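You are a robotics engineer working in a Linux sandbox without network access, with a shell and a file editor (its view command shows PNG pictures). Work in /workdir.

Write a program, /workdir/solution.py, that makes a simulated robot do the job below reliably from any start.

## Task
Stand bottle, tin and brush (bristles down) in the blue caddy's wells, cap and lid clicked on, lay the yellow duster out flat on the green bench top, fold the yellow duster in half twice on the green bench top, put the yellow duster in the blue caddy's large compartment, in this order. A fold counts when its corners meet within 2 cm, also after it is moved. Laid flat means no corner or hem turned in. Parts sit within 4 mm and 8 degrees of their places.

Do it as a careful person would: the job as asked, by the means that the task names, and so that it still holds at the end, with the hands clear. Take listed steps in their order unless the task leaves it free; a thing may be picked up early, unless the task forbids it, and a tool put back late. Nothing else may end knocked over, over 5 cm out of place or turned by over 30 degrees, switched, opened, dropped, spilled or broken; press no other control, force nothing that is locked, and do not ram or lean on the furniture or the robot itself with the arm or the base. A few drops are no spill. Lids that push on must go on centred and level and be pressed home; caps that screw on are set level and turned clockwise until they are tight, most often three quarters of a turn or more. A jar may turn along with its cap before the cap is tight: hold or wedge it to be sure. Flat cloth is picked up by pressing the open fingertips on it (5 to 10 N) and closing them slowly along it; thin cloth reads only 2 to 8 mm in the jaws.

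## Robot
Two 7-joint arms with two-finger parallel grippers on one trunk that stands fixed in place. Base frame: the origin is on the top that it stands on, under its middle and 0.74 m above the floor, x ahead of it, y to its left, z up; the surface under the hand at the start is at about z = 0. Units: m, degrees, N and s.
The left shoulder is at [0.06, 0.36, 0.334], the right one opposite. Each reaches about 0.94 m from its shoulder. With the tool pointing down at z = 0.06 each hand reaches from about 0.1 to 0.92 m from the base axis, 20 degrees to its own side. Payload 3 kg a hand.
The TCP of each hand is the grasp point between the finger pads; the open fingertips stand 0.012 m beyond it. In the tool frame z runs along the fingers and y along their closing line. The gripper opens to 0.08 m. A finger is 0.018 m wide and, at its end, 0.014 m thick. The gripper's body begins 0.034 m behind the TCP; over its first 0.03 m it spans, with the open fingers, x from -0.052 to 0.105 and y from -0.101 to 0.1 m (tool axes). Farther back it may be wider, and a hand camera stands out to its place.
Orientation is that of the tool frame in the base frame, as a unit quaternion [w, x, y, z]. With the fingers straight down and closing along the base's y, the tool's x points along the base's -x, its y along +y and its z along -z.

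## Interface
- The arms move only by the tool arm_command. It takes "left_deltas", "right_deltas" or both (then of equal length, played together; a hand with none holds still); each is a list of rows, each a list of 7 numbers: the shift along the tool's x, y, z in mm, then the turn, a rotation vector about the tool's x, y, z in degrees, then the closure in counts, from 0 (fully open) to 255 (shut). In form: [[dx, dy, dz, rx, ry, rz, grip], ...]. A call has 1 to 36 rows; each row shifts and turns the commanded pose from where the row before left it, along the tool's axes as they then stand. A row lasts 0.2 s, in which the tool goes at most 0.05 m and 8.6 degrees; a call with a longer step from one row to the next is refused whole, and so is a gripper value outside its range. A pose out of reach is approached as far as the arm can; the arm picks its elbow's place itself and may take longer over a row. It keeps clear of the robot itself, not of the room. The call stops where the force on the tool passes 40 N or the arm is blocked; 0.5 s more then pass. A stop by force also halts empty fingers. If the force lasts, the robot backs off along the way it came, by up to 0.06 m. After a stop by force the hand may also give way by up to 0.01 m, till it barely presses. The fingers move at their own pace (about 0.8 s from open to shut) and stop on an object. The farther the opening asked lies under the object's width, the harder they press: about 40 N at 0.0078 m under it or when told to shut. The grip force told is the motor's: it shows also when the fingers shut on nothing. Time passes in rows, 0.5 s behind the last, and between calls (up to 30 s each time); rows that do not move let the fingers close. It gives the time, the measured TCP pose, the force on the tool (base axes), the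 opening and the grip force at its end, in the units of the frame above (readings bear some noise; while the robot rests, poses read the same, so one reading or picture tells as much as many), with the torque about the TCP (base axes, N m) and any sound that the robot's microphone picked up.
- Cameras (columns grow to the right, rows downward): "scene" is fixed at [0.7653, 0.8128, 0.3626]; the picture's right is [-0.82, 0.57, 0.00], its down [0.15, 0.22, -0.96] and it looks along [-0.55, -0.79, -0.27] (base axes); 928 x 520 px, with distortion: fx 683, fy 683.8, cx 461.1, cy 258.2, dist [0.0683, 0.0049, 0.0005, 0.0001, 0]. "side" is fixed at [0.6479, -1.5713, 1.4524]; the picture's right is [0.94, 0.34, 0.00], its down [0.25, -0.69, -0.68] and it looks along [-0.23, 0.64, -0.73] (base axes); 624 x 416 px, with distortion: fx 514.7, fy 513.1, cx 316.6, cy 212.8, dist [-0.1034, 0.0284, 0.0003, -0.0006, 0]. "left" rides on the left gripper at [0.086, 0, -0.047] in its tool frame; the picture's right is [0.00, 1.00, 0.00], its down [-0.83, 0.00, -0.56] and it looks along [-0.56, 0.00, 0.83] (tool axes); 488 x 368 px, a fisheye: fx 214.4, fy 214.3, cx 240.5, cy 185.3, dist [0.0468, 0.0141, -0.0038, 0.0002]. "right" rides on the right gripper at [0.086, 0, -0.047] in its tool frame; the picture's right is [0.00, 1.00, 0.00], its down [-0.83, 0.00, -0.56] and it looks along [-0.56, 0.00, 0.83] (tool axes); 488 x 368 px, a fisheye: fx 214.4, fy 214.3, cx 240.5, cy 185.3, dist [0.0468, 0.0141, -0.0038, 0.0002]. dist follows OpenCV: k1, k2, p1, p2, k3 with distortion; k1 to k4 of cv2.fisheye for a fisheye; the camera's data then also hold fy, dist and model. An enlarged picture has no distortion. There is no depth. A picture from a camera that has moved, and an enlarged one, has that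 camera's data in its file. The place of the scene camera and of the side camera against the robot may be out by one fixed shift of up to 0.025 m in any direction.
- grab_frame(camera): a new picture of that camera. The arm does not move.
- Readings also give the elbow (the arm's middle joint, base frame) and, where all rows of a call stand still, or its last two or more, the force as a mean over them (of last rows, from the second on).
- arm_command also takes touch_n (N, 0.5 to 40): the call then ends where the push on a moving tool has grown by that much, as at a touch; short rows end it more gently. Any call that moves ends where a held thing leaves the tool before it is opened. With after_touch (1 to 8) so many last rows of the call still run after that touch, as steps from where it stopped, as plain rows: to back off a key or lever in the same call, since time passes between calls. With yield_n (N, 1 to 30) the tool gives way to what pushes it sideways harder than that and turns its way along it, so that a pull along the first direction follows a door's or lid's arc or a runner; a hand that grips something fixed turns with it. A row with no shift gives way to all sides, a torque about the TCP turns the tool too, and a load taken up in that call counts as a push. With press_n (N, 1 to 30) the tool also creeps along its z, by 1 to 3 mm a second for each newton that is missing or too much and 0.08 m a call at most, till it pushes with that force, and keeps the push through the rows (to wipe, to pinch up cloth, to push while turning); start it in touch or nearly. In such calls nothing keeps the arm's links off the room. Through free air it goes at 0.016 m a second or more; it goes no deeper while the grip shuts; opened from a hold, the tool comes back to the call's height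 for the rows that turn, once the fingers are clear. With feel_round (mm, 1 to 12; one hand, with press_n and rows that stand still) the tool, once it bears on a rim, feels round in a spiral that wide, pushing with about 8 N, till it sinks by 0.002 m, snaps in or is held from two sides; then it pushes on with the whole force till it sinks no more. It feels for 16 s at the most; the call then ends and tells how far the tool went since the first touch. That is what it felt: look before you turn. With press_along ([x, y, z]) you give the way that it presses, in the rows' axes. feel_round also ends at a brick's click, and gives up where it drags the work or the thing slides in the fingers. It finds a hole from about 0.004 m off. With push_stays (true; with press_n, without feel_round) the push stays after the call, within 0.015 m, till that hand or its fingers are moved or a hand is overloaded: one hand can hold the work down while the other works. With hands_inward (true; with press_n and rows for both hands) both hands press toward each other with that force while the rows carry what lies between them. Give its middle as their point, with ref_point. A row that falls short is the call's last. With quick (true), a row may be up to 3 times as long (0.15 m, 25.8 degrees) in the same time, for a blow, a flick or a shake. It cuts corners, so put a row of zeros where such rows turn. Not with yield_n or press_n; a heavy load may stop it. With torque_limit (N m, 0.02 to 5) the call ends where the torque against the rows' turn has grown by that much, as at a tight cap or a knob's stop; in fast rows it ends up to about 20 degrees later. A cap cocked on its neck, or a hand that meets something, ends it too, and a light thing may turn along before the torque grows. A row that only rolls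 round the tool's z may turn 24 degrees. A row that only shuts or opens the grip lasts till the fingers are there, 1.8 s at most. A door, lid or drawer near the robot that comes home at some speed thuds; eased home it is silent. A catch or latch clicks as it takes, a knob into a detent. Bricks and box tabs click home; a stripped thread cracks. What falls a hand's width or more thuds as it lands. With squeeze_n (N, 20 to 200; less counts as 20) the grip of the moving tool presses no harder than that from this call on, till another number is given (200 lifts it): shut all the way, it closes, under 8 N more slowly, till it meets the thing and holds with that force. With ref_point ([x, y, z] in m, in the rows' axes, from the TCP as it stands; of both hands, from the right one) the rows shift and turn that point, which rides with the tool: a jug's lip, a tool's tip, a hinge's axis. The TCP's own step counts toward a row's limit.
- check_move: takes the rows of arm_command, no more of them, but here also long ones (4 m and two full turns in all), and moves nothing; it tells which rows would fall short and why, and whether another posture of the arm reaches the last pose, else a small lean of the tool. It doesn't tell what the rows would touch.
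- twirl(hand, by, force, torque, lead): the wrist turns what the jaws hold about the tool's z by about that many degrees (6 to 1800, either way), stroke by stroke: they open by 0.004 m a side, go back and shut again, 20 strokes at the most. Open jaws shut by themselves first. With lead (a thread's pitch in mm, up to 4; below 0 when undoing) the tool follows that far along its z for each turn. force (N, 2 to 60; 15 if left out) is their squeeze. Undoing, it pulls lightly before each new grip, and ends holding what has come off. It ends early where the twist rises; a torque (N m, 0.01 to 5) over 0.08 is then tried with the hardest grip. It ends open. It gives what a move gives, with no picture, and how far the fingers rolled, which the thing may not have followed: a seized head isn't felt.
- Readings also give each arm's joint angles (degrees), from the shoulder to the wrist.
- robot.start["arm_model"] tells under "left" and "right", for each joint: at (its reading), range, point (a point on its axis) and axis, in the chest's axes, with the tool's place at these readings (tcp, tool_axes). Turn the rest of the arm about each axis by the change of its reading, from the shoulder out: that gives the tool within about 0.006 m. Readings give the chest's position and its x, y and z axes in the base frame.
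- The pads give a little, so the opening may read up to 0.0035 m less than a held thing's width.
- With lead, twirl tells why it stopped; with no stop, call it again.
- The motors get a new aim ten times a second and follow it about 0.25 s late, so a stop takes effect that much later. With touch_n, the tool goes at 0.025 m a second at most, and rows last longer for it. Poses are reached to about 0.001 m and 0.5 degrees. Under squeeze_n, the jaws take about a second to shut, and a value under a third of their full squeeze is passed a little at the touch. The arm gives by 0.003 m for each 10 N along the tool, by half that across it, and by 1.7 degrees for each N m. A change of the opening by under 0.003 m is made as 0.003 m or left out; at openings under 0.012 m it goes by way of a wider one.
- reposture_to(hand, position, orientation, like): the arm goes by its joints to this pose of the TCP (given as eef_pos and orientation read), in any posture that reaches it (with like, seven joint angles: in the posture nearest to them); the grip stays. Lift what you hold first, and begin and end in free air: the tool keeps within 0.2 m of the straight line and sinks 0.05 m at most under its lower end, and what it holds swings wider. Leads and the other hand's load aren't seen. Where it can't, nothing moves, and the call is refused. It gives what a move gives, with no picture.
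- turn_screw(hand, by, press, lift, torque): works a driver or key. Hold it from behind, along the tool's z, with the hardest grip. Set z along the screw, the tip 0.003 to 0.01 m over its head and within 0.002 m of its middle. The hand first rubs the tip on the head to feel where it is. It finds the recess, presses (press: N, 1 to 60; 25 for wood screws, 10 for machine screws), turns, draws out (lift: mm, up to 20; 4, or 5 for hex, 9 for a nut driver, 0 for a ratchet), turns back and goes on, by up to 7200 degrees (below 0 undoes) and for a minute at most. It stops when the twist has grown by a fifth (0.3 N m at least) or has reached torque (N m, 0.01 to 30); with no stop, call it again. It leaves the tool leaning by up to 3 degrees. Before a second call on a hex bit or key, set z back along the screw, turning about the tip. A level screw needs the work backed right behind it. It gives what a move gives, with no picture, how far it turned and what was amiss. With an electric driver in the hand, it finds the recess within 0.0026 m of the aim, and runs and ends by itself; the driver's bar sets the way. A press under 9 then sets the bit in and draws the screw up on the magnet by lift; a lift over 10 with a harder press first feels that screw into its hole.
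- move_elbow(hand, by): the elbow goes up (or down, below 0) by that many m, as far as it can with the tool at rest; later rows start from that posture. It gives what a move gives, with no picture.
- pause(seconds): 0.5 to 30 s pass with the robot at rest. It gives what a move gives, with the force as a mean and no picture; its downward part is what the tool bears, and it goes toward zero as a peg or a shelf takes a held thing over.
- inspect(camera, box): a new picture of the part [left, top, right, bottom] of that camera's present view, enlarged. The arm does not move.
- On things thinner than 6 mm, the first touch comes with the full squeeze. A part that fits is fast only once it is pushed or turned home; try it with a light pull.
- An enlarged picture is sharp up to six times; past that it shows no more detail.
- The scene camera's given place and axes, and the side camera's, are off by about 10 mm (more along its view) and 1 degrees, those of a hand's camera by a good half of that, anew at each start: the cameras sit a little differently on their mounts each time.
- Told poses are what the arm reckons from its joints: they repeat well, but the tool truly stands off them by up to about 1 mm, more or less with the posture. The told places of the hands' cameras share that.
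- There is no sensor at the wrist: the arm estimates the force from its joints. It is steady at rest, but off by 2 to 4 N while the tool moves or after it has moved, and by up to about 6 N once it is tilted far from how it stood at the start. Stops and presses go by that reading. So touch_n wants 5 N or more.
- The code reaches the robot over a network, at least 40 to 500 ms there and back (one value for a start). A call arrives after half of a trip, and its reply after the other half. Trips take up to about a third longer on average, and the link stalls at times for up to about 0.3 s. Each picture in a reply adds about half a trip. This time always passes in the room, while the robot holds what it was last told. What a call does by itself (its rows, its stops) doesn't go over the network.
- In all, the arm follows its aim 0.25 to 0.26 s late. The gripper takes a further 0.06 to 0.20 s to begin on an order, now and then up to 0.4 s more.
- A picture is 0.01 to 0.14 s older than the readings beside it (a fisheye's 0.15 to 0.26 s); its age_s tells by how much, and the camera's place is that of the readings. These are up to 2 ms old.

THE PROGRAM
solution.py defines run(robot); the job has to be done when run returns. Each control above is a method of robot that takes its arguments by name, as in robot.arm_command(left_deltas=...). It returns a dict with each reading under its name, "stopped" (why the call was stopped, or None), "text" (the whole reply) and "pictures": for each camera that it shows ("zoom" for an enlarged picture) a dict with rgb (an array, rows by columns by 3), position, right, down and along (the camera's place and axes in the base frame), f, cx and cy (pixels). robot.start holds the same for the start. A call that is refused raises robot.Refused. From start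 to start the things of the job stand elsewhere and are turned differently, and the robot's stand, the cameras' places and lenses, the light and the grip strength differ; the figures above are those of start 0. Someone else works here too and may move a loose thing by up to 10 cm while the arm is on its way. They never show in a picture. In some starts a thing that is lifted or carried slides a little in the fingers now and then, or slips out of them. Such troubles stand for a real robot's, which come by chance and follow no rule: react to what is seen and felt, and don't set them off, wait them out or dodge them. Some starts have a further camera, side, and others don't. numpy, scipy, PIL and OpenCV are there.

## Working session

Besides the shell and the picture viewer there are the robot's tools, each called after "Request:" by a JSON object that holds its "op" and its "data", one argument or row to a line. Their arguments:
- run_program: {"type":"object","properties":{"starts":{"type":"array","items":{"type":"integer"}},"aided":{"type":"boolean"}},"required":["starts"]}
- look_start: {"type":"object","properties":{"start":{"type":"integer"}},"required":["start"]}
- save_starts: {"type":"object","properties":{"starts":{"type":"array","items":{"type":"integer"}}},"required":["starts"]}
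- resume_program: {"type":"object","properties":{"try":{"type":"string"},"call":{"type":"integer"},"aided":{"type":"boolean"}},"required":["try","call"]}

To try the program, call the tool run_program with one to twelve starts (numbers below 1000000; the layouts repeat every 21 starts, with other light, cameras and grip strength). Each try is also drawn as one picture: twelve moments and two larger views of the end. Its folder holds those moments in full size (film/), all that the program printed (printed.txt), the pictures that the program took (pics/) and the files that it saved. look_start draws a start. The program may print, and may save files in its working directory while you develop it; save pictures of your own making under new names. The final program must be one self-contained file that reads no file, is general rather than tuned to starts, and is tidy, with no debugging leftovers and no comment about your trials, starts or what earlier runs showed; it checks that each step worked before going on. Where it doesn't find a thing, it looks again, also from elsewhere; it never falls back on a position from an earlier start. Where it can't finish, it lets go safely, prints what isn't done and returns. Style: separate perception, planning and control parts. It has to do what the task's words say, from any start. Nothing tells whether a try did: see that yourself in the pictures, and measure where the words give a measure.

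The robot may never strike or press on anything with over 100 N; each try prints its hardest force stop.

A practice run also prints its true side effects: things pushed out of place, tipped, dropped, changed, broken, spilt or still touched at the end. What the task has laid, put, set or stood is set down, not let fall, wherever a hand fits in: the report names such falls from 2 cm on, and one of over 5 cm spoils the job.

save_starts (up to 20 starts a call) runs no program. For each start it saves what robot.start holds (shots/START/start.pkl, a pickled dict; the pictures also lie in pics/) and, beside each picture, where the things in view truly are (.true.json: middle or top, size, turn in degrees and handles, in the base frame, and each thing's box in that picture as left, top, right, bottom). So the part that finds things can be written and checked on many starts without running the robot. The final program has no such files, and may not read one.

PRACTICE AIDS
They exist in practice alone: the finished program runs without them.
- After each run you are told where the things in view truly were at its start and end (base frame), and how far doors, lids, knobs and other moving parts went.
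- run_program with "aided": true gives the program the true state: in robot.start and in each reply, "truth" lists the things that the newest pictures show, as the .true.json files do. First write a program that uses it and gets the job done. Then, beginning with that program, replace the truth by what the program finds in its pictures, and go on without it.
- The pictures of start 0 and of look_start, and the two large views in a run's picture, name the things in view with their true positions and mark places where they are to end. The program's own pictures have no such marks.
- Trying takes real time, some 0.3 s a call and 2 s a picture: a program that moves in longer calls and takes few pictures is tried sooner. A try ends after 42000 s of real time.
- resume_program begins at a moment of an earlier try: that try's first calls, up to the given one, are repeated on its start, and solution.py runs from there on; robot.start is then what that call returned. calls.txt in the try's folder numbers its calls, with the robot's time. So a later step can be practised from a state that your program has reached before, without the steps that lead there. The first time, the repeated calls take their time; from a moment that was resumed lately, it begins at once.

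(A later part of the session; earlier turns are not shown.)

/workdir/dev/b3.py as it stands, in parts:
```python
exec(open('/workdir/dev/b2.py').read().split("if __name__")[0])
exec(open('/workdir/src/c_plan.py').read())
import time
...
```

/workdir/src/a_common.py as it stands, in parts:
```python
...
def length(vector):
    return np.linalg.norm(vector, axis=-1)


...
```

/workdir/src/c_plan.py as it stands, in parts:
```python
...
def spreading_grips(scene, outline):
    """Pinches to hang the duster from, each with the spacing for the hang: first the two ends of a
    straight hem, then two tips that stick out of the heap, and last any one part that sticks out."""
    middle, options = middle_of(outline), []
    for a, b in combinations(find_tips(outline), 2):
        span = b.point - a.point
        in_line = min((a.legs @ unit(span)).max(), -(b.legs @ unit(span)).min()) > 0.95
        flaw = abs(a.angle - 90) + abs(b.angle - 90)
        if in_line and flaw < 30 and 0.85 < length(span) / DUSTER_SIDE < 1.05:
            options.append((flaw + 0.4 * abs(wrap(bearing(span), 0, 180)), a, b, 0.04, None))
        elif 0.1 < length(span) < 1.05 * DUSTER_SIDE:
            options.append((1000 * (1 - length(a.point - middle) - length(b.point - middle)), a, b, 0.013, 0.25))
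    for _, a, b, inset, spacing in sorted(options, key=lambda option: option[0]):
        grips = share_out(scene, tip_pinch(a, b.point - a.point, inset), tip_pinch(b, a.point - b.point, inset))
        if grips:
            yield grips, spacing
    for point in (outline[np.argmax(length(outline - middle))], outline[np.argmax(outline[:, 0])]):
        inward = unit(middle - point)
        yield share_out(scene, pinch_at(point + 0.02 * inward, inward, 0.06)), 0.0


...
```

```bash
cd /workdir && cat src/b_see.py
```

```text
# ======================================================================================
# Perception
# ======================================================================================

class Picture:
    """A hand camera's picture and its place.  `mount` is the error of the told place:
    a shift and a rotation vector in the camera's own axes."""

    def __init__(self, data, mount, cast=(0.0, 0.0)):
        self.rgb = cv2.GaussianBlur(np.asarray(data['rgb'], np.float32), (0, 0), 0.9)
        self.told_origin = TO_BENCH @ data['position']
        self.told_axes = TO_BENCH @ np.column_stack([data['right'], data['down'], data['along']])
        self.focal = np.array([data['f'], data.get('fy', data['f'])])
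        self.centre = np.array([data['cx'], data['cy']])
        self.bend = np.array([*data['dist'][::-1], 1.0]) if data.get('model') == 'fisheye' else None
        self.cast = np.array(cast)
        self.remount(mount)

    def remount(self, mount):
        self.origin = self.told_origin + self.told_axes @ mount[:3]
        self.axes = self.told_axes @ Rotation.from_rotvec(mount[3:]).as_matrix()

    def project(self, points):
        local = (points - self.origin) @ self.axes
        flat, depth = local[..., :2], local[..., 2:]
        if self.bend is None:
            return self.centre + self.focal * flat / np.maximum(depth, 1e-4)
        angle = np.arctan2(length(flat)[..., None], depth)
        return self.centre + self.focal * unit(flat) * angle * np.polyval(self.bend, angle ** 2)

    def rays(self, pixels):
        flat = (pixels - self.centre) / self.focal
        if self.bend is None:
            return unit(np.column_stack([flat, np.ones(len(flat))])) @ self.axes.T
        angles = np.linspace(0, 1.5, 300)
        angle = np.interp(length(flat), angles * np.polyval(self.bend, angles ** 2), angles)
        return np.column_stack([unit(flat) * np.sin(angle)[:, None], np.cos(angle)]) @ self.axes.T

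    def spot(self, pixels, z):
        """Where the rays of pixels meet a level plane."""
        rays = self.rays(pixels)
        return self.origin + rays * (z - self.origin[2]) / np.minimum(rays[:, 2:], -0.05)

    def pixel(self, point):
        """The size of a pixel at a point."""
        return length(point - self.origin) / self.focal[0]

    def shows(self, pixels):
        return ((pixels > 2) & (pixels < np.array(self.rgb.shape[1::-1]) - 3)).all(axis=-1)

    def sample(self, pixels):
        pixels = np.clip(pixels, -9999, 9999).astype(np.float32)
        return cv2.remap(self.rgb, pixels[..., 0], pixels[..., 1], cv2.INTER_LINEAR)

    def top_view(self, area, z, cell):
        """The picture laid on a level plane: rows run along v, columns along u."""
        u, v = np.meshgrid(np.arange(area[0], area[1], cell), np.arange(area[2], area[3], cell))
        return self.sample(self.project(np.dstack([u, v, np.full_like(u, z)])))

    def mask(self, colour, rgb=None):
        rgb = self.rgb if rgb is None else rgb
        red, blue = np.moveaxis(tint(rgb) - self.cast, -1, 0)
        mask = COLOURS[colour](red, blue)
        if colour == 'cream':                # glare bleaches it
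            mask |= (rgb[..., :2].min(axis=-1) > 240) & (rgb[..., 2] < rgb[..., 1] - 9)
        return mask.astype(np.uint8)


def tint(rgb):
    """Log of red and of blue over green, which shade hardly changes."""
    logs = np.log(rgb + 6.0)
    return logs[..., [0, 2]] - logs[..., [1]]


# Tints relative to that of the green bench top, which takes the camera's colour cast out.
COLOURS = {
    'green': lambda red, blue: (np.abs(red) < 0.15) & (np.abs(blue) < 0.12),
    'blue': lambda red, blue: (blue > 0.28) & (red < 0.2),
    'teal': lambda red, blue: (blue - red > 0.13) & (blue > 0.07) & (blue < 0.31) & (blue - red > 1.6 * blue - 0.15),
    'red': lambda red, blue: (red > 0.55) & (blue > 0.0),
    'wood': lambda red, blue: (red > 0.38) & (red < 0.8) & (blue > -0.38) & (blue < -0.05),
    'cream': lambda red, blue: (red > 0.26) & (red < 0.43) & (blue > -0.09) & (blue < 0.055),
    'yellow': lambda red, blue: (red > 0.28) & (red < 0.75) & (blue < -0.22),
}


def bench_tint(picture):
    """The commonest greenish tint on the bench top."""
    tints = tint(picture.top_view(BENCH, 0.0, 0.005)).reshape(-1, 2)
    return np.median(tints[(tints[:, 0] < -0.1) & (tints[:, 1] < 0.0)], axis=0)


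def blobs(mask, smallest):
    mask = cv2.morphologyEx(mask, cv2.MORPH_OPEN, np.ones((3, 3), np.uint8))
    contours, _ = cv2.findContours(mask, cv2.RETR_EXTERNAL, cv2.CHAIN_APPROX_NONE)
    contours = sorted(contours, key=cv2.contourArea, reverse=True)
    return [c[:, 0].astype(float) for c in contours if cv2.contourArea(c) >= smallest]


def solve(residuals, start, tolerance, rounds=3):
    """Gauss-Newton least squares that discounts residuals beyond the tolerance."""
    values = np.array(start, float)
    for _ in range(rounds):
        now = residuals(values)
        slopes = np.column_stack([residuals(values + step) - now for step in 1e-5 * np.eye(len(values))]) / 1e-5
        weights = 1 / np.sqrt(1 + (now / tolerance) ** 2)
        values -= np.linalg.lstsq(slopes * weights[:, None], now * weights, rcond=1e-6)[0]
    return values


# ---- the caddy, which also serves to calibrate the camera's mount

def caddy_edges():
    """Points on the caddy's edges, their level outward normals, and whether they are on a well."""
    def box(half, count):
        ends = corners(*half, 0.0)
        share = np.linspace(0.12, 0.88, count)[:, None]
        sides = [(a, b) for a, b in zip(ends, np.roll(ends, -1, axis=0))]
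        return (np.vstack([a + share * (b - a) for a, b in sides]),
                np.repeat([unit(a + b) for a, b in sides], count, axis=0))

    def circle(radius):
        return ring(radius, 0.0, 48), ring(1.0, 0.0, 48)

    rims = [(box(CADDY_HALF, 24), (0, 0, 0.0228), 1, False)]
    for name, outer, inner, z in (('bottle', circle(0.0240), circle(0.0175), 0.0261),
                                  ('tin', circle(0.0299), circle(0.0246), 0.0179)):
        rims += [(outer, (*PARTS[name].well, z), 1, True), (inner, (*PARTS[name].well, z), -1, True)]
    rims.append((box((0.0356, 0.0116), 8), (*PARTS['brush'].well, 0.0183), -1, True))
    return (np.vstack([points + middle for (points, _), middle, _, _ in rims]),
            np.vstack([side * normals for (_, normals), _, side, _ in rims]),
            np.concatenate([np.full(len(points), well) for (points, _), _, _, well in rims]))


CADDY_POINTS, CADDY_NORMALS, CADDY_ON_WELL = caddy_edges()


def find_caddy(picture):
    """The caddy's rough place, from its blue outline and the dark wells at one end."""
    cell = 0.002
    for outline in blobs(picture.mask('blue', picture.top_view(BENCH, CADDY_RIM, cell)), 0.03 / cell ** 2):
        middle, size, angle = cv2.minAreaRect((outline * cell + BENCH[::2]).astype(np.float32))
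        if np.abs(np.sort(size) / 2 - CADDY_HALF).max() < 0.018:
            yaw = angle if size[0] < size[1] else angle + 90
            places = [Place(*middle, 0.0, wrap(yaw + flip)) for flip in (0, 180)]
            return min(places, key=lambda place: picture.mask('blue', picture.sample(
                picture.project(place.carry(CADDY_POINTS[CADDY_ON_WELL]))[None])).sum())
    return None


def match_caddy(picture, place, reach):
    """Looks for each caddy edge within reach of where it should be.  Returns the function
    that gives, for any place of the caddy, how far the edges that were found lie from it."""
    points, normals = place.carry(CADDY_POINTS), CADDY_NORMALS @ place.axes.T
    pixels = picture.project(points)
    along = unit(picture.project(points + 1e-4 * np.cross(normals, UP)) - pixels)
    across = along @ [[0, -1], [1, 0]]
    scale = ((picture.project(points + 1e-4 * normals) - pixels) * across).sum(axis=1) / 1e-4
    across, scale = across * np.sign(scale)[:, None], np.abs(scale)

    facing = (unit(picture.origin - points) * normals).sum(axis=1)
    to_green, to_blue, to_dark = (0, 0.7, -0.7), (-0.4, 0, 0.9), (-0.58, -0.58, -0.58)
    change = np.where(CADDY_ON_WELL[:, None], np.where(facing[:, None] < 0, to_blue, to_dark), to_green)
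    share = np.linspace(-1, 1, 61)
    lines = pixels[:, None] + across[:, None] * (np.maximum(reach * scale, 2.5)[:, None] * share)[..., None]
    rise = sum(picture.sample(lines + (side * along + 0.7 * across)[:, None])
               - picture.sample(lines + (side * along - 0.7 * across)[:, None]) for side in (-1.5, 0, 1.5)) / 3
    strength = (rise * change[:, None]).sum(axis=2)
    best = np.argmax(strength * np.exp(-0.5 * share ** 2), axis=1)
    rows = np.arange(len(best))
    found = ((strength[rows, best] > 2.5) & (np.abs(share[best]) < 0.95) & picture.shows(lines).all(axis=1)
             & ((facing < -0.1) | ((facing > 0.1) & CADDY_ON_WELL)))
    if reach > 0.004:
        found &= ~CADDY_ON_WELL
    edges, across = lines[rows, best][found], across[found]
    metres = picture.pixel(points[found])
    return lambda at: ((picture.project(at.carry(CADDY_POINTS[found])) - edges) * across).sum(axis=1) * metres


def calibrate(pictures, caddy):
    """Fits the camera's mount and the caddy's place to pictures from several sides."""
    values = np.array([0, 0, 0, 0, 0, 0, caddy.u, caddy.v, caddy.yaw])

    def apply(fit):
        for picture in pictures:
            picture.remount(fit[:6])
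        return Place(fit[6], fit[7], 0.0, fit[8])

    for reach in (0.02, 0.01, 0.005, 0.002, 0.0015, 0.001):
        matches = [match_caddy(picture, apply(values), reach) for picture in pictures]

        def residuals(fit):
            place = apply(fit)
            return np.concatenate([match(place) for match in matches] + [0.02 * fit[:3], 0.02 * fit[3:6]])
        values = solve(residuals, values, 0.3 * reach)
    return values[:6], apply(values), np.median(np.abs(residuals(values)))


def track_caddy(picture, caddy):
    """The caddy's place as this picture shows it, or None if it isn't about where it was."""
    best, most = None, 50
    for reaches in ((0.003, 0.002, 0.001), (0.015, 0.007, 0.003, 0.002, 0.001)):
        values = np.array(caddy[:4])
        for reach in reaches:
            match = match_caddy(picture, Place(*values), reach)
            values = solve(lambda fit: np.r_[match(Place(*fit)), 10 * fit[2], 0.0005 * (fit[3] - caddy.yaw)],
                           values, 0.15 * reach)
        place = Place(values[0], values[1], 0.0, values[3])
        misses = np.abs(match(place))
        hits = (misses < max(0.0003, 0.5 * picture.pixel(place.point))).sum()
        if hits > max(most, 0.55 * len(misses)):
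            best, most = place, hits
    return best


# ---- the parts

Sighting = namedtuple('Sighting', 'place misfit')
DIRECTIONS = heading(np.arange(0, 360, 5))


def patch_misfit(picture, outline, name):
    """Returns the function that gives, for any place of a part, how far each point of a blob's outline
    lies outside the part's coloured patch, and by how much the patch is wider than the blob."""
    rays = picture.rays(outline[::len(outline) // 60 + 1])
    sight = unit(rays.mean(axis=0))
    side = unit(np.cross(sight, picture.axes[:, 0]))
    frame = np.column_stack([side, np.cross(sight, side), sight])

    def spread(vectors):
        local = vectors @ frame
        return (local[:, :2] / local[:, 2:]) @ DIRECTIONS

    seen = spread(rays) + 1 / picture.focal[0]

    def misfit(place):
        patch = place.carry(PARTS[name].patch) - picture.origin
        extents, distance = spread(patch), length(patch.mean(axis=0))
        outside = (seen - extents.max(axis=0)).max(axis=1)
        wider = np.ptp(extents, axis=0) - np.ptp(seen, axis=0)
        if name == 'bottle':
            for end, outward in zip(np.split(np.arange(len(patch)), 2), (-1, 1)):
                if outward * patch[end[0]] @ place.axes[:, 2] < 0:
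                    outside = np.maximum(outside, -(seen - extents[end].max(axis=0)).max(axis=1))
            facing = ((PARTS[name].patch * [1, 1, 0]) @ place.axes.T * patch).sum(axis=1) < 0
            wider = np.ptp(extents[facing if facing.any() else slice(None)], axis=0) - np.ptp(seen, axis=0)
            wider -= np.clip(wider, 0, 0.004 / distance)
        return outside * distance, wider * distance

    return misfit


def fit_part(picture, outline, name, posture):
    """Fits a part, resting as `posture` says, to a blob: its place on the bench and its turn."""
    middle = posture.carry(PARTS[name].patch).mean(axis=0)
    if name == 'bottle':
        axis = posture.axes[:, 2]
        middle -= 0.012 * unit(np.cross(axis, np.cross(picture.rays(outline).mean(axis=0), axis)))
    spot = picture.spot(outline, middle[2]).mean(axis=0)
    place = posture._replace(u=posture.u + spot[0] - middle[0], v=posture.v + spot[1] - middle[1])
    free = ('u', 'v') if name != 'brush' and posture.upright else ('u', 'v', 'yaw')
    misfit = patch_misfit(picture, outline, name)
    values = [getattr(place, key) for key in free]
    for tolerance in (0.004, 0.0005):
        values = solve(lambda fit: misfit(place._replace(**dict(zip(free, fit))))[0], values, tolerance)
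    place = place._replace(**dict(zip(free, values)))
    outside, wider = misfit(place)
    return Sighting(place, np.abs(outside).mean() + np.abs(wider).mean() / 4)


def floor_under(picture, name, place, caddy):
    """The height of what a part rests on: the caddy's floor, the bare bench, or else the board."""
    if in_caddy(place.point, caddy):
        return CADDY_FLOOR
    hull = place.carry(PARTS[name].hull)
    foot = hull[hull[:, 2] < hull[:, 2].min() + 0.012]
    around = (foot + 0.006 * unit((foot - foot.mean(axis=0)) * [1, 1, 0])) * [1, 1, 0]
    outline = cv2.convexHull(picture.project(hull).astype(np.float32))
    pixels = [pixel for pixel in picture.project(around) if cv2.pointPolygonTest(outline, tuple(pixel), False) < 0]
    green = picture.mask('green', picture.sample(np.array([pixels]))).mean() if pixels else 1.0
    return 0.0 if green > 0.4 or in_caddy(place.point, caddy, 0.1) else BOARD_TOP


def explain_blob(picture, outline, name, caddy):
    """The likeliest way for a part to show as this blob: standing, in or on its well, or lying."""
    part, turns = PARTS[name], (0, 60, 120)

    def rest(posture):
        place = fit_part(picture, outline, name, posture).place
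        floor = floor_under(picture, name, place, caddy)
        return fit_part(picture, outline, name, place._replace(z=posture.z + floor))

    fits = [rest(Place(0, 0, 0, yaw)) for yaw in (turns if name == 'brush' else turns[:1])]
    if length(fits[0].place.point - seat_of(name, caddy).point) < 0.15:
        fits += [fit_part(picture, outline, name, Place(0, 0, z, caddy.yaw)) for z in (part.seat, part.mouth)]
    best = min(fits, key=lambda fit: fit.misfit)
    if name != 'lid' and best.misfit > 0.0003 + 0.5 * picture.pixel(best.place.point):
        on_side = dict(roll=90) if name == 'brush' else dict(tilt=90)
        lying = min((rest(Place(0, 0, part.width / 2, yaw, **on_side)) for yaw in turns), key=lambda fit: fit.misfit)
        return lying if 1.5 * lying.misfit < best.misfit else best
    return best


def see_parts(picture, names, caddy):
    """The places of those of the named parts that a picture shows."""
    seen = []
    for colour in {PARTS[name].colour for name in names}:
        rivals = [name for name in PARTS if PARTS[name].colour == colour]
        for outline in blobs(picture.mask(colour), 25):
            spot = picture.spot(outline, 0.03).mean(axis=0)
            pixel = picture.pixel(spot)
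            size = 2 * cv2.minEnclosingCircle(outline.astype(np.float32))[1] * pixel
            if on_bench(spot) and 0.018 < size < 0.11 and picture.shows(outline).all():
                fits = {name: explain_blob(picture, outline, name, caddy) for name in rivals}
                name = min(fits, key=lambda name: fits[name].misfit)
                if name in names and fits[name].misfit < 0.0012 + 0.6 * pixel:
                    seen.append((fits[name].misfit, name, fits[name].place))
    return {name: place for _, name, place in sorted(seen, reverse=True)}


# ---- the duster

Tip = namedtuple('Tip', 'point legs angle')             # legs: the outline's directions away from it
Quad = namedtuple('Quad', 'corners sides gaps dent')    # gaps: how far the cloth falls short of each corner


def duster_outline(picture, z):
    """The outline of the largest yellow blob on the bench, taken to lie at a height:
    anticlockwise, with a point to each millimetre."""
    for outline in blobs(picture.mask('yellow'), 150):
        points = picture.spot(outline, z)[::-1, :2]
        if on_bench(points.mean(axis=0)):
            points = (points + np.roll(points, 1, axis=0) + np.roll(points, -1, axis=0)) / 3
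            points = points if cv2.contourArea(points.astype(np.float32), True) > 0 else points[::-1]
            way = np.cumsum(length(points - np.roll(points, 1, axis=0)))
            return np.column_stack([np.interp(np.arange(0, way[-1], 0.001), way, x, period=way[-1]) for x in points.T])
    return None


def middle_of(outline):
    moments = cv2.moments((1000 * outline).astype(np.float32))
    return np.array([moments['m10'], moments['m01']]) / moments['m00'] / 1000


def find_tips(outline):
    """The outline's sharp outward corners."""
    def ahead(steps):
        return np.roll(outline, -steps, axis=0)

    legs = np.stack([unit(ahead(23) - ahead(6)), unit(ahead(-23) - ahead(-6))], axis=1)
    chords = unit(ahead(10) - outline), unit(ahead(-10) - outline)
    sharpness = np.where((left_of(chords[0]) * chords[1]).sum(axis=1) > 0, (chords[0] * chords[1]).sum(axis=1), -1)
    peaks = sharpness >= np.max([np.roll(sharpness, steps) for steps in range(-15, 16)], axis=0)
    angles = np.degrees(np.arccos(np.clip((legs[:, 0] * legs[:, 1]).sum(axis=1), -1, 1)))
    return [Tip(outline[i], legs[i], angles[i]) for i in np.flatnonzero(peaks & (sharpness > -0.65) & (angles < 112))]


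def fit_quad(outline):
    """The four straight sides that fit an outline best."""
    points = outline.astype(np.float32)
    ends = cv2.boxPoints(cv2.minAreaRect(1000 * points)) / 1000
    for _ in range(3):
        normals, offsets = [], []
        for a, b, c in zip(ends, np.roll(ends, -1, axis=0), np.roll(ends, -2, axis=0)):
            along, inward = np.linalg.solve(np.column_stack([b - a, c - b]), (points - a).T)
            near = points[(np.abs(along - 0.5) < 0.42) & (inward < 0.25)]
            if len(near) < 20:
                return None
            line = cv2.fitLine(1000 * near, cv2.DIST_HUBER, 2, 0.01, 0.001).ravel()
            normals.append(left_of(line[:2]))
            offsets.append(normals[-1] @ line[2:] / 1000)
        ends = np.array([np.linalg.lstsq([normals[i - 1], normals[i]], [offsets[i - 1], offsets[i]], rcond=None)[0]
                         for i in range(4)])
    ends = np.roll(ends, -np.argmin(ends.sum(axis=1)), axis=0)
    frame = (1000 * ends).astype(np.float32)
    dent = max(abs(cv2.pointPolygonTest(frame, tuple(1000 * point), True)) for point in outline[::3]) / 1000
    return Quad(ends, length(np.roll(ends, -1, axis=0) - ends), length(outline[:, None] - ends).min(axis=0), dent)


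def duster_is_gone(picture, outline):
    """Whether bare bench now shows where the duster's border lay."""
    border = outline + 0.008 * left_of(unit(np.roll(outline, -5, axis=0) - np.roll(outline, 5, axis=0)))
    pixels = picture.project(np.column_stack([border, np.zeros(len(border))]))
    colours = picture.sample(pixels[picture.shows(pixels)][None]) if picture.shows(pixels).any() else None
    return colours is not None and picture.mask('green', colours).sum() > 0.4 * picture.mask('yellow', colours).sum()
```

```bash
cd /workdir && cat src/d_control.py src/e_job.py
```

```text
# ======================================================================================
# Control
# ======================================================================================

ROW_TIME = 0.2
Pace = namedtuple('Pace', 'speed spin quick')        # m/s, degrees/s, whether rows are quick ones
FAST, BRISK = Pace(0.40, 90, True), Pace(0.23, 41, False)
STEADY, GENTLE, SLOW = Pace(0.14, 41, False), Pace(0.10, 30, False), Pace(0.025, 10, False)


class Arms:
    """Moves the hands through lists of poses and keeps the newest readings."""

    def __init__(self, robot):
        self.robot = robot
        self.state = robot.start
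        self.model = robot.start['arm_model']
        self.chest = np.array(robot.start['chest position'])
        self.aim = {hand: Pose(0, 0, 0, 45, gap=self.gap(hand)) for hand in HANDS}
        self.sounds = ''

    def gap(self, hand):
        return self.state[hand + '_finger_gap']

    def force(self, hand):
        return TO_BENCH @ self.state[hand + '_contact_force']

    def shoulder(self, hand):
        return TO_BENCH @ (self.chest + self.model[hand]['point'][0])

    def elbow_is_up(self, hand):
        return self.state[hand + '_elbow'][2] > 0.58

    def pose(self, hand):
        w, x, y, z = self.state[hand + '_orientation']
        axes = TO_BENCH @ Rotation.from_quat([x, y, z, w]).as_matrix() @ FINGERS_DOWN
        yaw, pitch, roll = Rotation.from_matrix(axes).as_euler('ZYX', degrees=True)
        aim = self.aim[hand]
        return Pose(*TO_BENCH @ self.state[hand + '_eef_pos'], wrap(yaw, aim.yaw), pitch, -roll, aim.gap)

    def rows(self, paths, pace):
        """Rows that lead each hand through its poses, the hands reaching them together."""
        paths = {hand: np.array([self.pose(hand), *(path if isinstance(path, list) else [path])])
                 for hand, path in paths.items()}
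        spans = np.array([np.diff(path, axis=0) for path in paths.values()])
        times = np.maximum(length(spans[..., :3]) / pace.speed, np.abs(spans[..., 3:6]).sum(axis=-1) / pace.spin)
        counts = np.maximum(np.ceil(times.max(axis=0) / ROW_TIME - 1e-6), 1).astype(int)
        rows = {hand: [] for hand in paths}
        for hand, path in paths.items():
            for start, end, count in zip(path, path[1:], counts):
                poses = [Pose(*values) for values in np.linspace(start, end, count + 1)]
                for a, b in zip(poses, poses[1:]):
                    shift = 1000 * (b.point - a.point) @ a.axes
                    spin = Rotation.from_matrix(a.axes.T @ b.axes).as_rotvec(degrees=True)
                    rows[hand].append(np.round([*shift, *spin, 255 * np.clip(1 - end[6] / 0.08, 0, 1)], 4).tolist())
        return rows

    def play(self, rows, **options):
        """Plays rows; False if they were cut short."""
        for first in range(0, len(next(iter(rows.values()))), 36):
            self.note(self.robot.arm_command(**{hand + '_deltas': rows[hand][first:first + 36] for hand in rows},
                                             **options))
            if self.state['stopped'] or any('out of reach' in key for key in self.state):
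                return False
        return True

    def note(self, reply):
        self.state = reply
        self.sounds += str(reply.get('heard', ''))

    def move(self, paths, pace=BRISK, rest=0, **options):
        """Leads hands through poses and lets them rest for so many rows; False if stopped."""
        rows = self.rows(paths, pace)
        for hand, path in paths.items():
            rows[hand] += [[0, 0, 0, 0, 0, 0, rows[hand][-1][6]]] * rest
            self.aim[hand] = path[-1] if isinstance(path, list) else path
        return self.play(rows, **(dict(quick=True) if pace.quick else {}), **options)

    def can_move(self, paths):
        rows = self.rows(paths, Pace(0.5, 100, True))
        reply = self.robot.check_move(**{hand + '_deltas': rows[hand][:36] for hand in rows})
        return 'fall short' not in reply['text']

    def grip(self, hand, gap):
        self.move({hand: self.pose(hand).but(gap=gap)})

    def press(self, hand, force, rows, **options):
        """Presses straight down, however the hand leans."""
        pose = self.pose(hand)
        return self.move({hand: pose}, rest=rows - 1, press_n=force, press_along=(-UP @ pose.axes).tolist(), **options)

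    def pinch(self, hands, force):
        """Presses the open fingertips on cloth and closes them along it.  False if a hand got nothing."""
        paths = {}
        for hand in hands:
            pose = self.pose(hand)
            gaps = np.linspace(pose.gap, 0.015, int(max(self.aim[hand].gap for hand in hands) / 0.01) + 1)
            paths[hand] = [pose] * 3 + [pose.but(gap=gap).shifted(0.0003 * (i % 2)) for i, gap in enumerate(gaps)][1:]
        return (self.move(paths, press_n=force)
                and self.move({hand: self.pose(hand).but(gap=0.0).shifted(dz=0.001) for hand in hands})
                and self.hold_cloth(hands))

    def hold_cloth(self, hands):
        return all(self.gap(hand) > 0.0008 for hand in hands)

    def swing(self, hand, pose, joints):
        """Goes to a pose by the joints, into the posture nearest to the given one."""
        x, y, z, w = Rotation.from_matrix(TO_BENCH.T @ pose.axes).as_quat()
        try:
            self.note(self.robot.reposture_to(hand=hand, position=(pose.point @ TO_BENCH).tolist(),
                                              orientation=[w, x, y, z], like=[float(q) for q in joints]))
        except self.robot.Refused:
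            return False
        self.aim[hand] = pose.but(gap=self.aim[hand].gap)
        return not self.state['stopped']

    def swing_out(self, hand, pose, elbow=30):
        """Goes to a pose with the elbow swung outward, away from the post between the arms."""
        side = 1 if hand == 'right' else -1
        toward = bearing(pose.point - self.shoulder(hand))
        wrist = side * (toward - pose.yaw) + 0.4 * elbow
        return self.swing(hand, pose, [side * (toward - 45) - elbow, 20, elbow, 130, -0.7 * elbow, 40, wrist])


class Eye:
    """The right hand's camera."""

    def __init__(self, robot, arms):
        self.robot, self.arms = robot, arms
        self.mount, self.cast = np.zeros(6), np.zeros(2)
        self.lens = Picture(robot.start['pictures']['right'], self.mount)
        pose = arms.pose('right')
        self.offset, self.attitude = (self.lens.origin - pose.point) @ pose.axes, pose.axes.T @ self.lens.axes

    def over(self, u, v, z, yaw, pitch=20.0):
        """The hand's pose that puts the camera at a point."""
        return Pose(*(np.array([u, v, z]) - Pose(0, 0, 0, yaw, pitch).axes @ self.offset), yaw, pitch)

    def look(self):
        return Picture(self.robot.grab_frame(camera='right')['pictures']['right'], self.mount, self.cast)

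    def zoom(self, point, radius):
        """An enlarged picture of a ball about a point."""
        pose = self.arms.pose('right')
        self.lens.told_origin, self.lens.told_axes = pose.point + pose.axes @ self.offset, pose.axes @ self.attitude
        self.lens.remount(self.mount)
        size = np.array(self.lens.rgb.shape[1::-1])
        half = np.clip(np.arctan(radius / length(point - self.lens.origin)) * self.lens.focal[0], 30, 150)
        middle = np.clip(self.lens.project(np.array(point)), half, size - half)
        box = [int(x) for x in (*(middle - half), *(middle + half))]
        return Picture(self.robot.inspect(camera='right', box=box)['pictures']['zoom'], self.mount, self.cast)


# ======================================================================================
# The job
# ======================================================================================

class Stuck(Exception):
    """A step that can't be finished."""


class Station:
    """The robot at its bench: finds things and keeps track of them."""
    PARKED = Pose(-0.125, 0.75, 0.293, 0, 5), (45, -40, -70, 135, -45, 70, -45)
    LOOKOUTS = ((0.40, 0.20, 0.42, 100), (0.12, 0.20, 0.36, 150), (0.62, 0.10, 0.42, 60), (0.50, -0.10, 0.42, 20))

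    def __init__(self, robot):
        self.arms = Arms(robot)
        self.eye = Eye(robot, self.arms)
        self.scene = Scene({hand: self.arms.shoulder(hand) for hand in HANDS})

    @property
    def here(self):
        return self.arms.pose('right')

    def go(self, path, pace=BRISK, **options):
        return self.arms.move({'right': path}, pace, **options)

    def rise(self, z=0.16):
        return self.here.z > z - 0.01 or self.go(self.here.but(z=z), FAST)

    def travel(self, pose):
        """Takes the empty right hand to a pose in free air."""
        self.rise()
        path = [pose.but(z=max(pose.z, 0.16)), pose]
        return self.go(path, FAST, rest=1) or (self.arms.swing_out('right', path[0]) and self.go(pose, rest=1))

    def stage(self, point, anew=False):
        """Puts the hand short of a point, in an easy posture and with the point in the camera's view."""
        yaw = self.scene.easy_yaw(point)
        u, v = point[:2] - (0.12 if point[0] < 0.15 else 0.0) * heading(yaw)
        self.rise()
        if anew or length(self.here.point[:2] - (u, v)) > 0.2:
            self.arms.swing_out('right', Pose(u, max(v, 0.2) if u < 0.15 else v, 0.17, yaw, -15), 35)

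    def lookouts(self):
        for lookout in self.LOOKOUTS:
            if self.travel(self.eye.over(*lookout)):
                yield self.eye.look()

    def get_ready(self):
        """Clears the left arm away, finds the caddy and calibrates the hand's camera on it."""
        self.arms.swing('left', *self.PARKED)
        for overview in self.lookouts():
            self.eye.cast = overview.cast = bench_tint(overview)
            caddy = find_caddy(overview)
            if caddy is None:
                continue
            well, pictures = seat_of('tin', caddy).point + 0.016 * UP, [overview]
            for turn_by in (-90, 0, 90):
                self.travel(Pose(well[0], well[1], 0.16, self.scene.easy_yaw(well) + turn_by, -8))
                pictures += [self.eye.look(), self.eye.zoom(well, 0.11)]
            self.eye.mount, self.scene.caddy, misfit = calibrate(pictures, caddy)
            if misfit < 0.0005:
                self.scene.parts = see_parts(overview, PARTS, self.scene.caddy)
                self.note_heap(overview)
                return
        raise Stuck('the caddy was not found')

    def note_heap(self, picture):
        outline = duster_outline(picture, 0.01)
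        if outline is not None:
            middle = middle_of(outline)
            self.scene.duster = np.vstack([np.insert(middle + share * (outline - middle), 2, z, axis=1)
                                           for share, z in ((1.0, 0.03), (0.7, 0.07))])

    def update_caddy(self, picture):
        """Follows the caddy in a picture; False if it is no longer about where it was."""
        caddy = track_caddy(picture, self.scene.caddy)
        if caddy is None:
            rough = find_caddy(picture)
            caddy = rough and track_caddy(picture, rough)
        if caddy is not None:
            for name, place in self.scene.parts.items():
                if in_caddy(place.point, self.scene.caddy):
                    point = caddy.carry((place.point - self.scene.caddy.point) @ self.scene.caddy.axes)
                    self.scene.parts[name] = Place(*point, place.yaw + caddy.yaw - self.scene.caddy.yaw, *place[4:])
            self.scene.caddy = caddy
        return caddy is not None

    def see(self, name, picture):
        """Notes a part's place from a picture; False if it doesn't show."""
        seen = see_parts(picture, [name], self.scene.caddy)
        self.scene.parts.update(seen)
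        return bool(seen)

    def search(self, name):
        """Looks for a part, first from where the hand is and then all over the bench."""
        if self.see(name, self.eye.look()):
            return
        for picture in self.lookouts():
            self.update_caddy(picture)
            if self.see(name, picture):
                return
        raise Stuck(f'the {name} was not found')


class Packer:
    """Stands the parts in the caddy and clicks the cap and the lid on."""

    def __init__(self, station):
        self.station, self.arms, self.eye, self.scene = station, station.arms, station.eye, station.scene
        self.go = station.go

    def pack(self, name):
        for _ in range(6):
            if name not in self.scene.parts:
                self.station.search(name)
            grasp = self.approach(name)
            if grasp and self.pick(name, grasp) and self.seat(name, grasp) and self.is_seated(name):
                return
        raise Stuck(f'the {name} could not be put in its place')

    def hover(self, name, grasp):
        top = self.scene.parts[name].carry(PARTS[name].hull)[:, 2].max()
        return grasp.but(z=top + 0.045)

    def approach(self, name):
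        """Brings the hand over a part and sights it from there.  Returns the grasp, or None."""
        for attempt in range(3):
            self.station.stage(self.scene.parts[name].point, anew=attempt == 1)
            self.station.see(name, self.eye.look())
            grasp = next((grasp for grasp in islice(grasps(name, self.scene), 6 * (attempt + 1)) if self.arms.can_move(
                {'right': [grasp.but(z=0.15), self.hover(name, grasp), grasp]})), None)
            if grasp is None:
                continue
            hover = self.hover(name, grasp)
            self.go([hover.but(z=max(hover.z + 0.02, 0.12)), hover], rest=1)
            if not self.station.see(name, self.eye.zoom(grasp.point - 0.01 * UP, 0.07)):
                break
            place = self.scene.parts[name]
            if place.upright and length((place.point - grasp.point)[:2]) < 0.02:
                yaw = wrap(place.yaw, grasp.yaw, 180) if name == 'brush' else grasp.yaw
                return grasp.but(u=place.u, v=place.v, z=place.z + PARTS[name].grip, yaw=yaw)
        del self.scene.parts[name]
        self.station.rise()
        return None

    def holds(self, name):
        return -0.005 < self.arms.gap('right') - PARTS[name].width < 0.003

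    def pick(self, name, grasp):
        shut = grasp.but(gap=0.0)
        if (self.go([grasp.but(z=self.station.here.z), grasp], STEADY)
                and self.go([shut, shut.shifted(dz=0.012)], STEADY) and self.holds(name)):
            return True
        return self.let_go(name)

    def let_go(self, name, lost=True):
        """Opens the jaws and lifts the hand clear."""
        here = self.station.here.but(gap=min(0.08, PARTS[name].width + 0.012))
        self.go([here, here.but(z=max(here.z + 0.06, 0.16))], rest=1)
        if lost:
            self.scene.parts.pop(name, None)
        return False

    def carry(self, name, grasp, target, height):
        """Carries the held part until its foot is at a height over a target.  Returns the pose that sets it there."""
        hold = hold_of(grasp, self.scene.parts[name])
        options = settings(name, self.scene, grasp, target)[:3]
        for lift in (0.0, 0.04, 0.1):
            for setting in options:
                above = setting.shifted(dz=height - target.z)
                route = carry_route(name, self.scene, hold, self.station.here, above)
                route = [pose.shifted(dz=lift) for pose in route[:-1]] + route[-1:]
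                if self.arms.can_move({'right': route + [setting]}):
                    return setting if self.go(route, STEADY, rest=1) and self.holds(name) else None
        return None

    def seat(self, name, grasp):
        """Carries the held part to its seat, puts it in and lets go."""
        part = PARTS[name]
        setting = self.carry(name, grasp, seat_of(name, self.scene.caddy), part.mouth + 0.022)
        for nudge in (0.0, 0.0025, -0.0025):
            if setting is None or not self.holds(name):
                return self.let_go(name)
            before = seat_of(name, self.scene.caddy)
            self.station.update_caddy(self.eye.look())
            seat = seat_of(name, self.scene.caddy)
            setting = setting.but(u=seat.u, v=seat.v, yaw=setting.yaw + seat.yaw - before.yaw, gap=0.0)
            aim = setting.shifted(*nudge * heading(setting.yaw))
            self.arms.sounds = ''
            self.go([aim.but(z=self.station.here.z), aim.shifted(dz=part.mouth - part.seat + 0.008)], STEADY)
            self.go(aim.shifted(dz=-0.004), SLOW, touch_n=8)
            if part.host:
                for force in (15, 28):
                    if 'snap' not in self.arms.sounds and self.station.here.z < aim.z + 0.014:
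                        self.arms.press('right', force, 5)
            if self.station.here.z < aim.z + 0.009:
                self.scene.parts[name] = seat
                self.let_go(name, lost=False)
                return True
            self.go(aim.shifted(dz=part.mouth - part.seat + 0.022), rest=1)
        return self.put_by(name, grasp)

    def put_by(self, name, grasp):
        """Stands the held part on the bare bench, to be taken afresh."""
        spot = free_spots(self.scene, self.station.here.point, name)[0]
        setting = self.carry(name, grasp, Place(*spot, self.scene.caddy.yaw), 0.012)
        if setting:
            self.go(setting.but(gap=0.0).shifted(dz=-0.004), SLOW, touch_n=6)
        return self.let_go(name)

    def is_seated(self, name):
        self.station.update_caddy(self.eye.look())
        seat = seat_of(name, self.scene.caddy)
        del self.scene.parts[name]
        if not (self.station.see(name, self.eye.zoom(seat.point + 0.03 * UP, 0.07))
                or self.station.see(name, self.eye.look())):
            return False
        return self.scene.parts[name].upright and length(self.scene.parts[name].point - seat.point) < 0.004
```

```bash
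cd /workdir && cat dev/x30.py dev/hook.py dev/clothhook.py dev/build.sh dev/cl.sh dev/lg.sh dev/x27.py dev/offline.py
```

```text
def run(robot):
    try:
        r,st=station_for(robot); cloth_hooks(r)
        f=Folder(st); f.arms.swing_out('left',f.ASIDE,10); q=f.lay_out()
        if not f.fold_once(q): return
        q=f.look(.004,f.lays.spot+(0,.05))
        if not f.fold_again(q): return
        q=f.look(.009)
        if not f.shift_bundle(q,f.lays.tidying): return
        q=f.look(.009)
        if not f.shift_bundle(q,f.lays.stowing): return
        q=f.look(.012,st.scene.caddy.carry([*COMPARTMENT,0])[:2])
    except Exception: log(traceback.format_exc()); print('crash')
# ---- development hook
import os, time, pickle, builtins, traceback
np.set_printoptions(precision=4,suppress=True,linewidth=220)
_log=None; _t0=time.time()
def log(*a):
    global _log
    if _log is None: _log=open('log.txt','w')
    _log.write(' '.join(str(x) for x in a)+'\n'); _log.flush()
TN={'bottle':'spray bottle','cap':'teal cap','tin':'polish tin','lid':'red lid','brush':'grille brush','caddy':'blue caddy','duster':'yellow duster'}
class Spy:
    def __init__(s,r):
        s.r=r; s.Refused=r.Refused; s.start=r.start; s.n=0; s.truth={}; s.told={}; s.k=int(os.getcwd().split('start')[-1]); s.keep(r.start)
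    def keep(s,o):
        for t in o.get('truth',[]): s.truth[t['name']]=t
        for n,tn in TN.items():
            t=s.truth.get(tn)
            if not t: continue
            if n=='duster': d='%s open %s %s'%(np.round(np.array(t['own_corners'])@TO_BENCH.T,3).tolist(),t.get('lies_open'),t.get('top_z'))
            else: d='%s yaw %s tilt %s'%(np.round(TO_BENCH@t['centre'],4),t['yaw'],t['tilt'])
            if s.told.get(n)!=d: log('      T',n,d); s.told[n]=d
    def at(s,n): return TO_BENCH@s.truth[TN[n]]['centre']
    def __getattr__(s,name):
        f=getattr(s.r,name)
        def call(**kw):
            try: o=f(**kw)
            except s.Refused as e: log('  REFUSED',name,str(e)[:200]); raise
            s.n+=1
            if name in('grab_frame','inspect'): log('  #%d %s'%(s.n,name))
            elif name=='check_move': log('  #%d check'%s.n,o['text'][:130].replace('\n',' ') if 'fall short' in o['text'] else 'ok')
            else:
                for h in('left','right'):
                    if h+'_deltas' in kw or kw.get('hand')==h:
                        w,x,y,z=o[h+'_orientation']; e=Rotation.from_matrix(TO_BENCH@Rotation.from_quat([x,y,z,w]).as_matrix()@FINGERS_DOWN).as_euler('ZYX',degrees=True)*[1,1,-1]
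                        log('  #%d t%.1f w%d %s%s'%(s.n,o['t'],time.time()-_t0,'swing ' if 'hand' in kw else '',h[0]),np.round(TO_BENCH@o[h+'_eef_pos'],4),np.round(e,1),'F',np.round(TO_BENCH@o[h+'_contact_force'],0),'gap',o[h+'_finger_gap'],'gf',round(o[h+'_grasp_force']),'q',np.round(o[h+'_joint angles']).astype(int))
                if o.get('stopped'): log('     STOP',o['stopped'][:100])
                for k in o:
                    if not k.startswith(('left_','right_','chest')) and k not in('t','text','stopped','truth','pictures') and 'allow a turn' not in k and 'stop' not in k: log('     *',k[:50],':',str(o[k])[:110])
            s.keep(o)
            return o
        return call
def fmt(x):
    if isinstance(x,(float,np.floating)): return '%.4f'%x
    if isinstance(x,np.ndarray): return str(np.round(x,4)).replace('\n','') if x.size<=16 else '<%s>'%(x.shape,)
    if isinstance(x,(tuple,list)): return '('+', '.join(fmt(y) for y in x[:9])+')'
    if isinstance(x,dict): return '{'+', '.join('%s:%s'%(k,fmt(v)) for k,v in x.items())+'}'
    if isinstance(x,(str,int,bool,np.bool_)) or x is None: return str(x)
    return '.'
def trace(owner,*names,enter=False):
    for n in names:
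        f=owner[n] if isinstance(owner,dict) else getattr(owner,n)
        def g(*a,_f=f,_n=n,**k):
            if enter: log('>>',_n,fmt(a)[:200])
            r=_f(*a,**k); log('<<' if enter else '   =',_n,'' if enter else [x for x in a if isinstance(x,str)],fmt(r)[:420]); return r
        if isinstance(owner,dict): owner[n]=g
        else: setattr(owner,n,g)
def scene_zoom(r,p,half):
    c=r.start['pictures']['scene']; d=np.array(p)@TO_BENCH-c['position']; x=c['cx']+c['f']*(d@c['right'])/(d@c['along']); y=c['cy']+c['f']*(d@c['down'])/(d@c['along'])
    k=half/length(d)*c['f']; H,W=c['rgb'].shape[:2]
    try: r.inspect(camera='scene',box=[int(max(0,x-k)),int(max(0,y-k*.7)),int(min(W,x+k)),int(min(H,y+k*.7))])
    except r.Refused: pass
def pairs(r):
    t=r.truth.get(TN['duster'])
    if not t: return
    C=np.array(t['own_corners'])@TO_BENCH.T; d=lambda i,j,n:round(1000*length((C[i]-C[j])[:n]))
    log('   PAIRS',' '.join('%d%d:%d/%d'%(i,j,d(i,j,2),d(i,j,3)) for i in range(4) for j in range(i+1,4)),'open',t.get('lies_open'))
def cloth_hooks(r,side=True):
    G=globals(); look=Folder.look
    def look2(s,*a,**k):
        q=look(s,*a,**k)
        if side: scene_zoom(r,[*middle_of(s.outline),.01],length(s.outline-middle_of(s.outline)).max()*1.1)
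        pairs(r)
        if q: log('   QUAD',q.corners.round(3).tolist(),'sides',(1000*q.sides).round(),'gaps',(1000*q.gaps).round(),'dent',round(1000*q.dent),'skew',round(1000*skew(q)))
        return q
    Folder.look=look2
    lp=G['laying_paths']; mv=Arms.move; ups=[]
    def lp2(*a):
        o=lp(*a); ups.append(o[0]); return o
    G['laying_paths']=lp2
    def mv2(s,paths,*a,**k):
        o=mv(s,paths,*a,**k)
        if side and ups and paths is ups[-1]:
            p=np.mean([x[-1].point for x in paths.values()],axis=0); scene_zoom(r,p*[1,1,.55],p[2]*.9+.03)
        return o
    Arms.move=mv2
    trace(Folder,'spread','slide','fold_once','fold_again','shift_bundle',enter=True); trace(Folder,'take','reach')
def station_for(robot):
    "a station for a fresh or a resumed run"
    r=Spy(robot); f='/workdir/my/station%d.pkl'%r.k
    if 'arm_model' in robot.start and robot.start['t']<0.01:
        st=Station(r); st.get_ready(); pickle.dump((st.eye.mount,st.eye.cast,tuple(st.scene.caddy),{k:v for k,v in robot.start.items() if k!='truth'}),open(f,'wb'))
    else:
        mount,cast,caddy,r.start=pickle.load(open(f,'rb')); st=Station(r); st.eye.mount,st.eye.cast,st.scene.caddy=mount,cast,Place(*caddy)
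        st.arms.state=robot.start if 'left_eef_pos' in robot.start else r.pause(seconds=.5)
        for h,y in(('left',-45),('right',135)): st.arms.aim[h]=Pose(0,0,0,y,gap=0 if st.arms.state[h+'_grasp_force']>5 else st.arms.gap(h))
    return r,st
#!/bin/bash
# usage: build.sh [extra files]  -> solution.py
cd /workdir; cat src/*.py "$@" > solution.py; python3 -m py_compile solution.py && wc -l solution.py
#!/bin/bash
# cloth log view: cl.sh run [from] [to]
sed -e 's/  */ /g; s/\b0\.\([0-9]\)/.\1/g; s/ gf \([0-9]*\) q/ g\1 q/; s/\[ /[/g; s/ \]/]/g' runs/$1/log.txt | grep -v "grab_frame$\|inspect$\|check ok$\| T bottle\| T tin\| T cap\| T lid\| T brush\| T caddy" | sed -n "${2:-1},${3:-100000}p" | cut -c1-${4:-175}
#!/bin/bash
# compact log view: lg.sh run from to
sed -e 's/, 0.0000, 0.0000)/)/g; s/  */ /g; s/ gf [0-9]* q.*//; s/\b0\.\([0-9]\)/.\1/g' runs/$1/log.txt | grep -v "grab_frame$\|inspect$\|check ok$" | sed -n "${2:-1},${3:-100000}p" | cut -c1-${4:-170}
def run(robot):
    r=Spy(robot); G=globals()
    trace(G,'see_parts','track_caddy','calibrate'); trace(Packer,'pack','approach','pick','seat','carry','put_by','is_seated',enter=True)
    try:
        st=Station(r); st.get_ready(); p=Packer(st)
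        for n in PARTS:
            try: p.pack(n)
            except Stuck as e: log('STUCK',e); print(e)
    except Exception: log(traceback.format_exc()); print('crash')
import sys,json,pickle; sys.path.insert(0,'/workdir/dev')
from mont import mont
for f in ('a_common','b_see'): exec(open(f'/workdir/src/{f}.py').read())
np.set_printoptions(precision=4,suppress=True,linewidth=200)
def data(path):
    d=json.load(open(path[:-4]+'.json')); d['rgb']=cv2.imread(path)[:,:,::-1].copy(); return d
def draw(p,P,scale=2,col=(0,0,255),im=None):
    if im is None: im=cv2.resize(p.rgb[:,:,::-1].astype(np.uint8),None,fx=scale,fy=scale,interpolation=cv2.INTER_CUBIC)
    for x,y in p.project(P):
        if abs(x)<3000 and abs(y)<3000: cv2.circle(im,(int((x+.5)*scale*16-8),int((y+.5)*scale*16-8)),16,col,-1,cv2.LINE_AA,4)
    return im
import glob,os
def picof(run,call):
    calls=[int(l.split()[0]) for l in open(run+'/calls.txt') if 'inspect' in l or 'grab' in l]
    files=[f for f in sorted(glob.glob(run+'/pics/*.png')) if '/000_' not in f]
    return files[calls.index(call)]
def piccalls(run): return [int(l.split()[0]) for l in open(run+'/calls.txt') if 'inspect' in l or 'grab' in l]
def calib(run):
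    k=run.split('start')[-1]; f=f'/workdir/my/mount{k}.pkl'
    if not os.path.exists(f):
        P=[Picture(data(picof(run,c)),np.zeros(6)) for c in piccalls(run)[:7]]; cast=P[0].cast=bench_tint(P[0]); M,c,e=calibrate(P,find_caddy(P[0])); pickle.dump((M,cast),open(f,'wb'))
    return pickle.load(open(f,'rb'))
def pic(run,call): return Picture(data(picof(run,call)),*calib(run))
def outlines(q,colours,scale=2):
    im=cv2.resize(q.rgb[:,:,::-1].astype(np.uint8),None,fx=scale,fy=scale)
    for c in colours:
        for o in blobs(q.mask(c),20): cv2.polylines(im,[(o*scale+scale/2-.5).astype(np.int32)],True,(255,0,255),1)
    return im
def show(ims,h=500,cols=3,out='my/m1.png'):
    for i,im in enumerate(ims): cv2.imwrite(f'/workdir/my/o{i}.png',im)
    os.system(f'python3 /workdir/dev/mont.py {out} {h} {cols} '+' '.join(f'/workdir/my/o{i}.png' for i in range(len(ims))))
```

```bash
cd /workdir && python3 - <<'E'
s=open('src/c_plan.py').read()
s=s.replace("""            options.append((1000 * (1 - length(a.point - middle) - length(b.point - middle)), a, b, 0.013, 0.25))""","""            cost = sum(500 - 1000 * length(tip.point - middle) + 2 * max(0, tip.angle - 92) for tip in (a, b))
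            options.append((cost, a, b, 0.013, 0.25))""")
open('src/c_plan.py','w').write(s)
E
bash dev/build.sh dev/hook.py dev/clothhook.py dev/x30.py
```

```text
1463 solution.py
```

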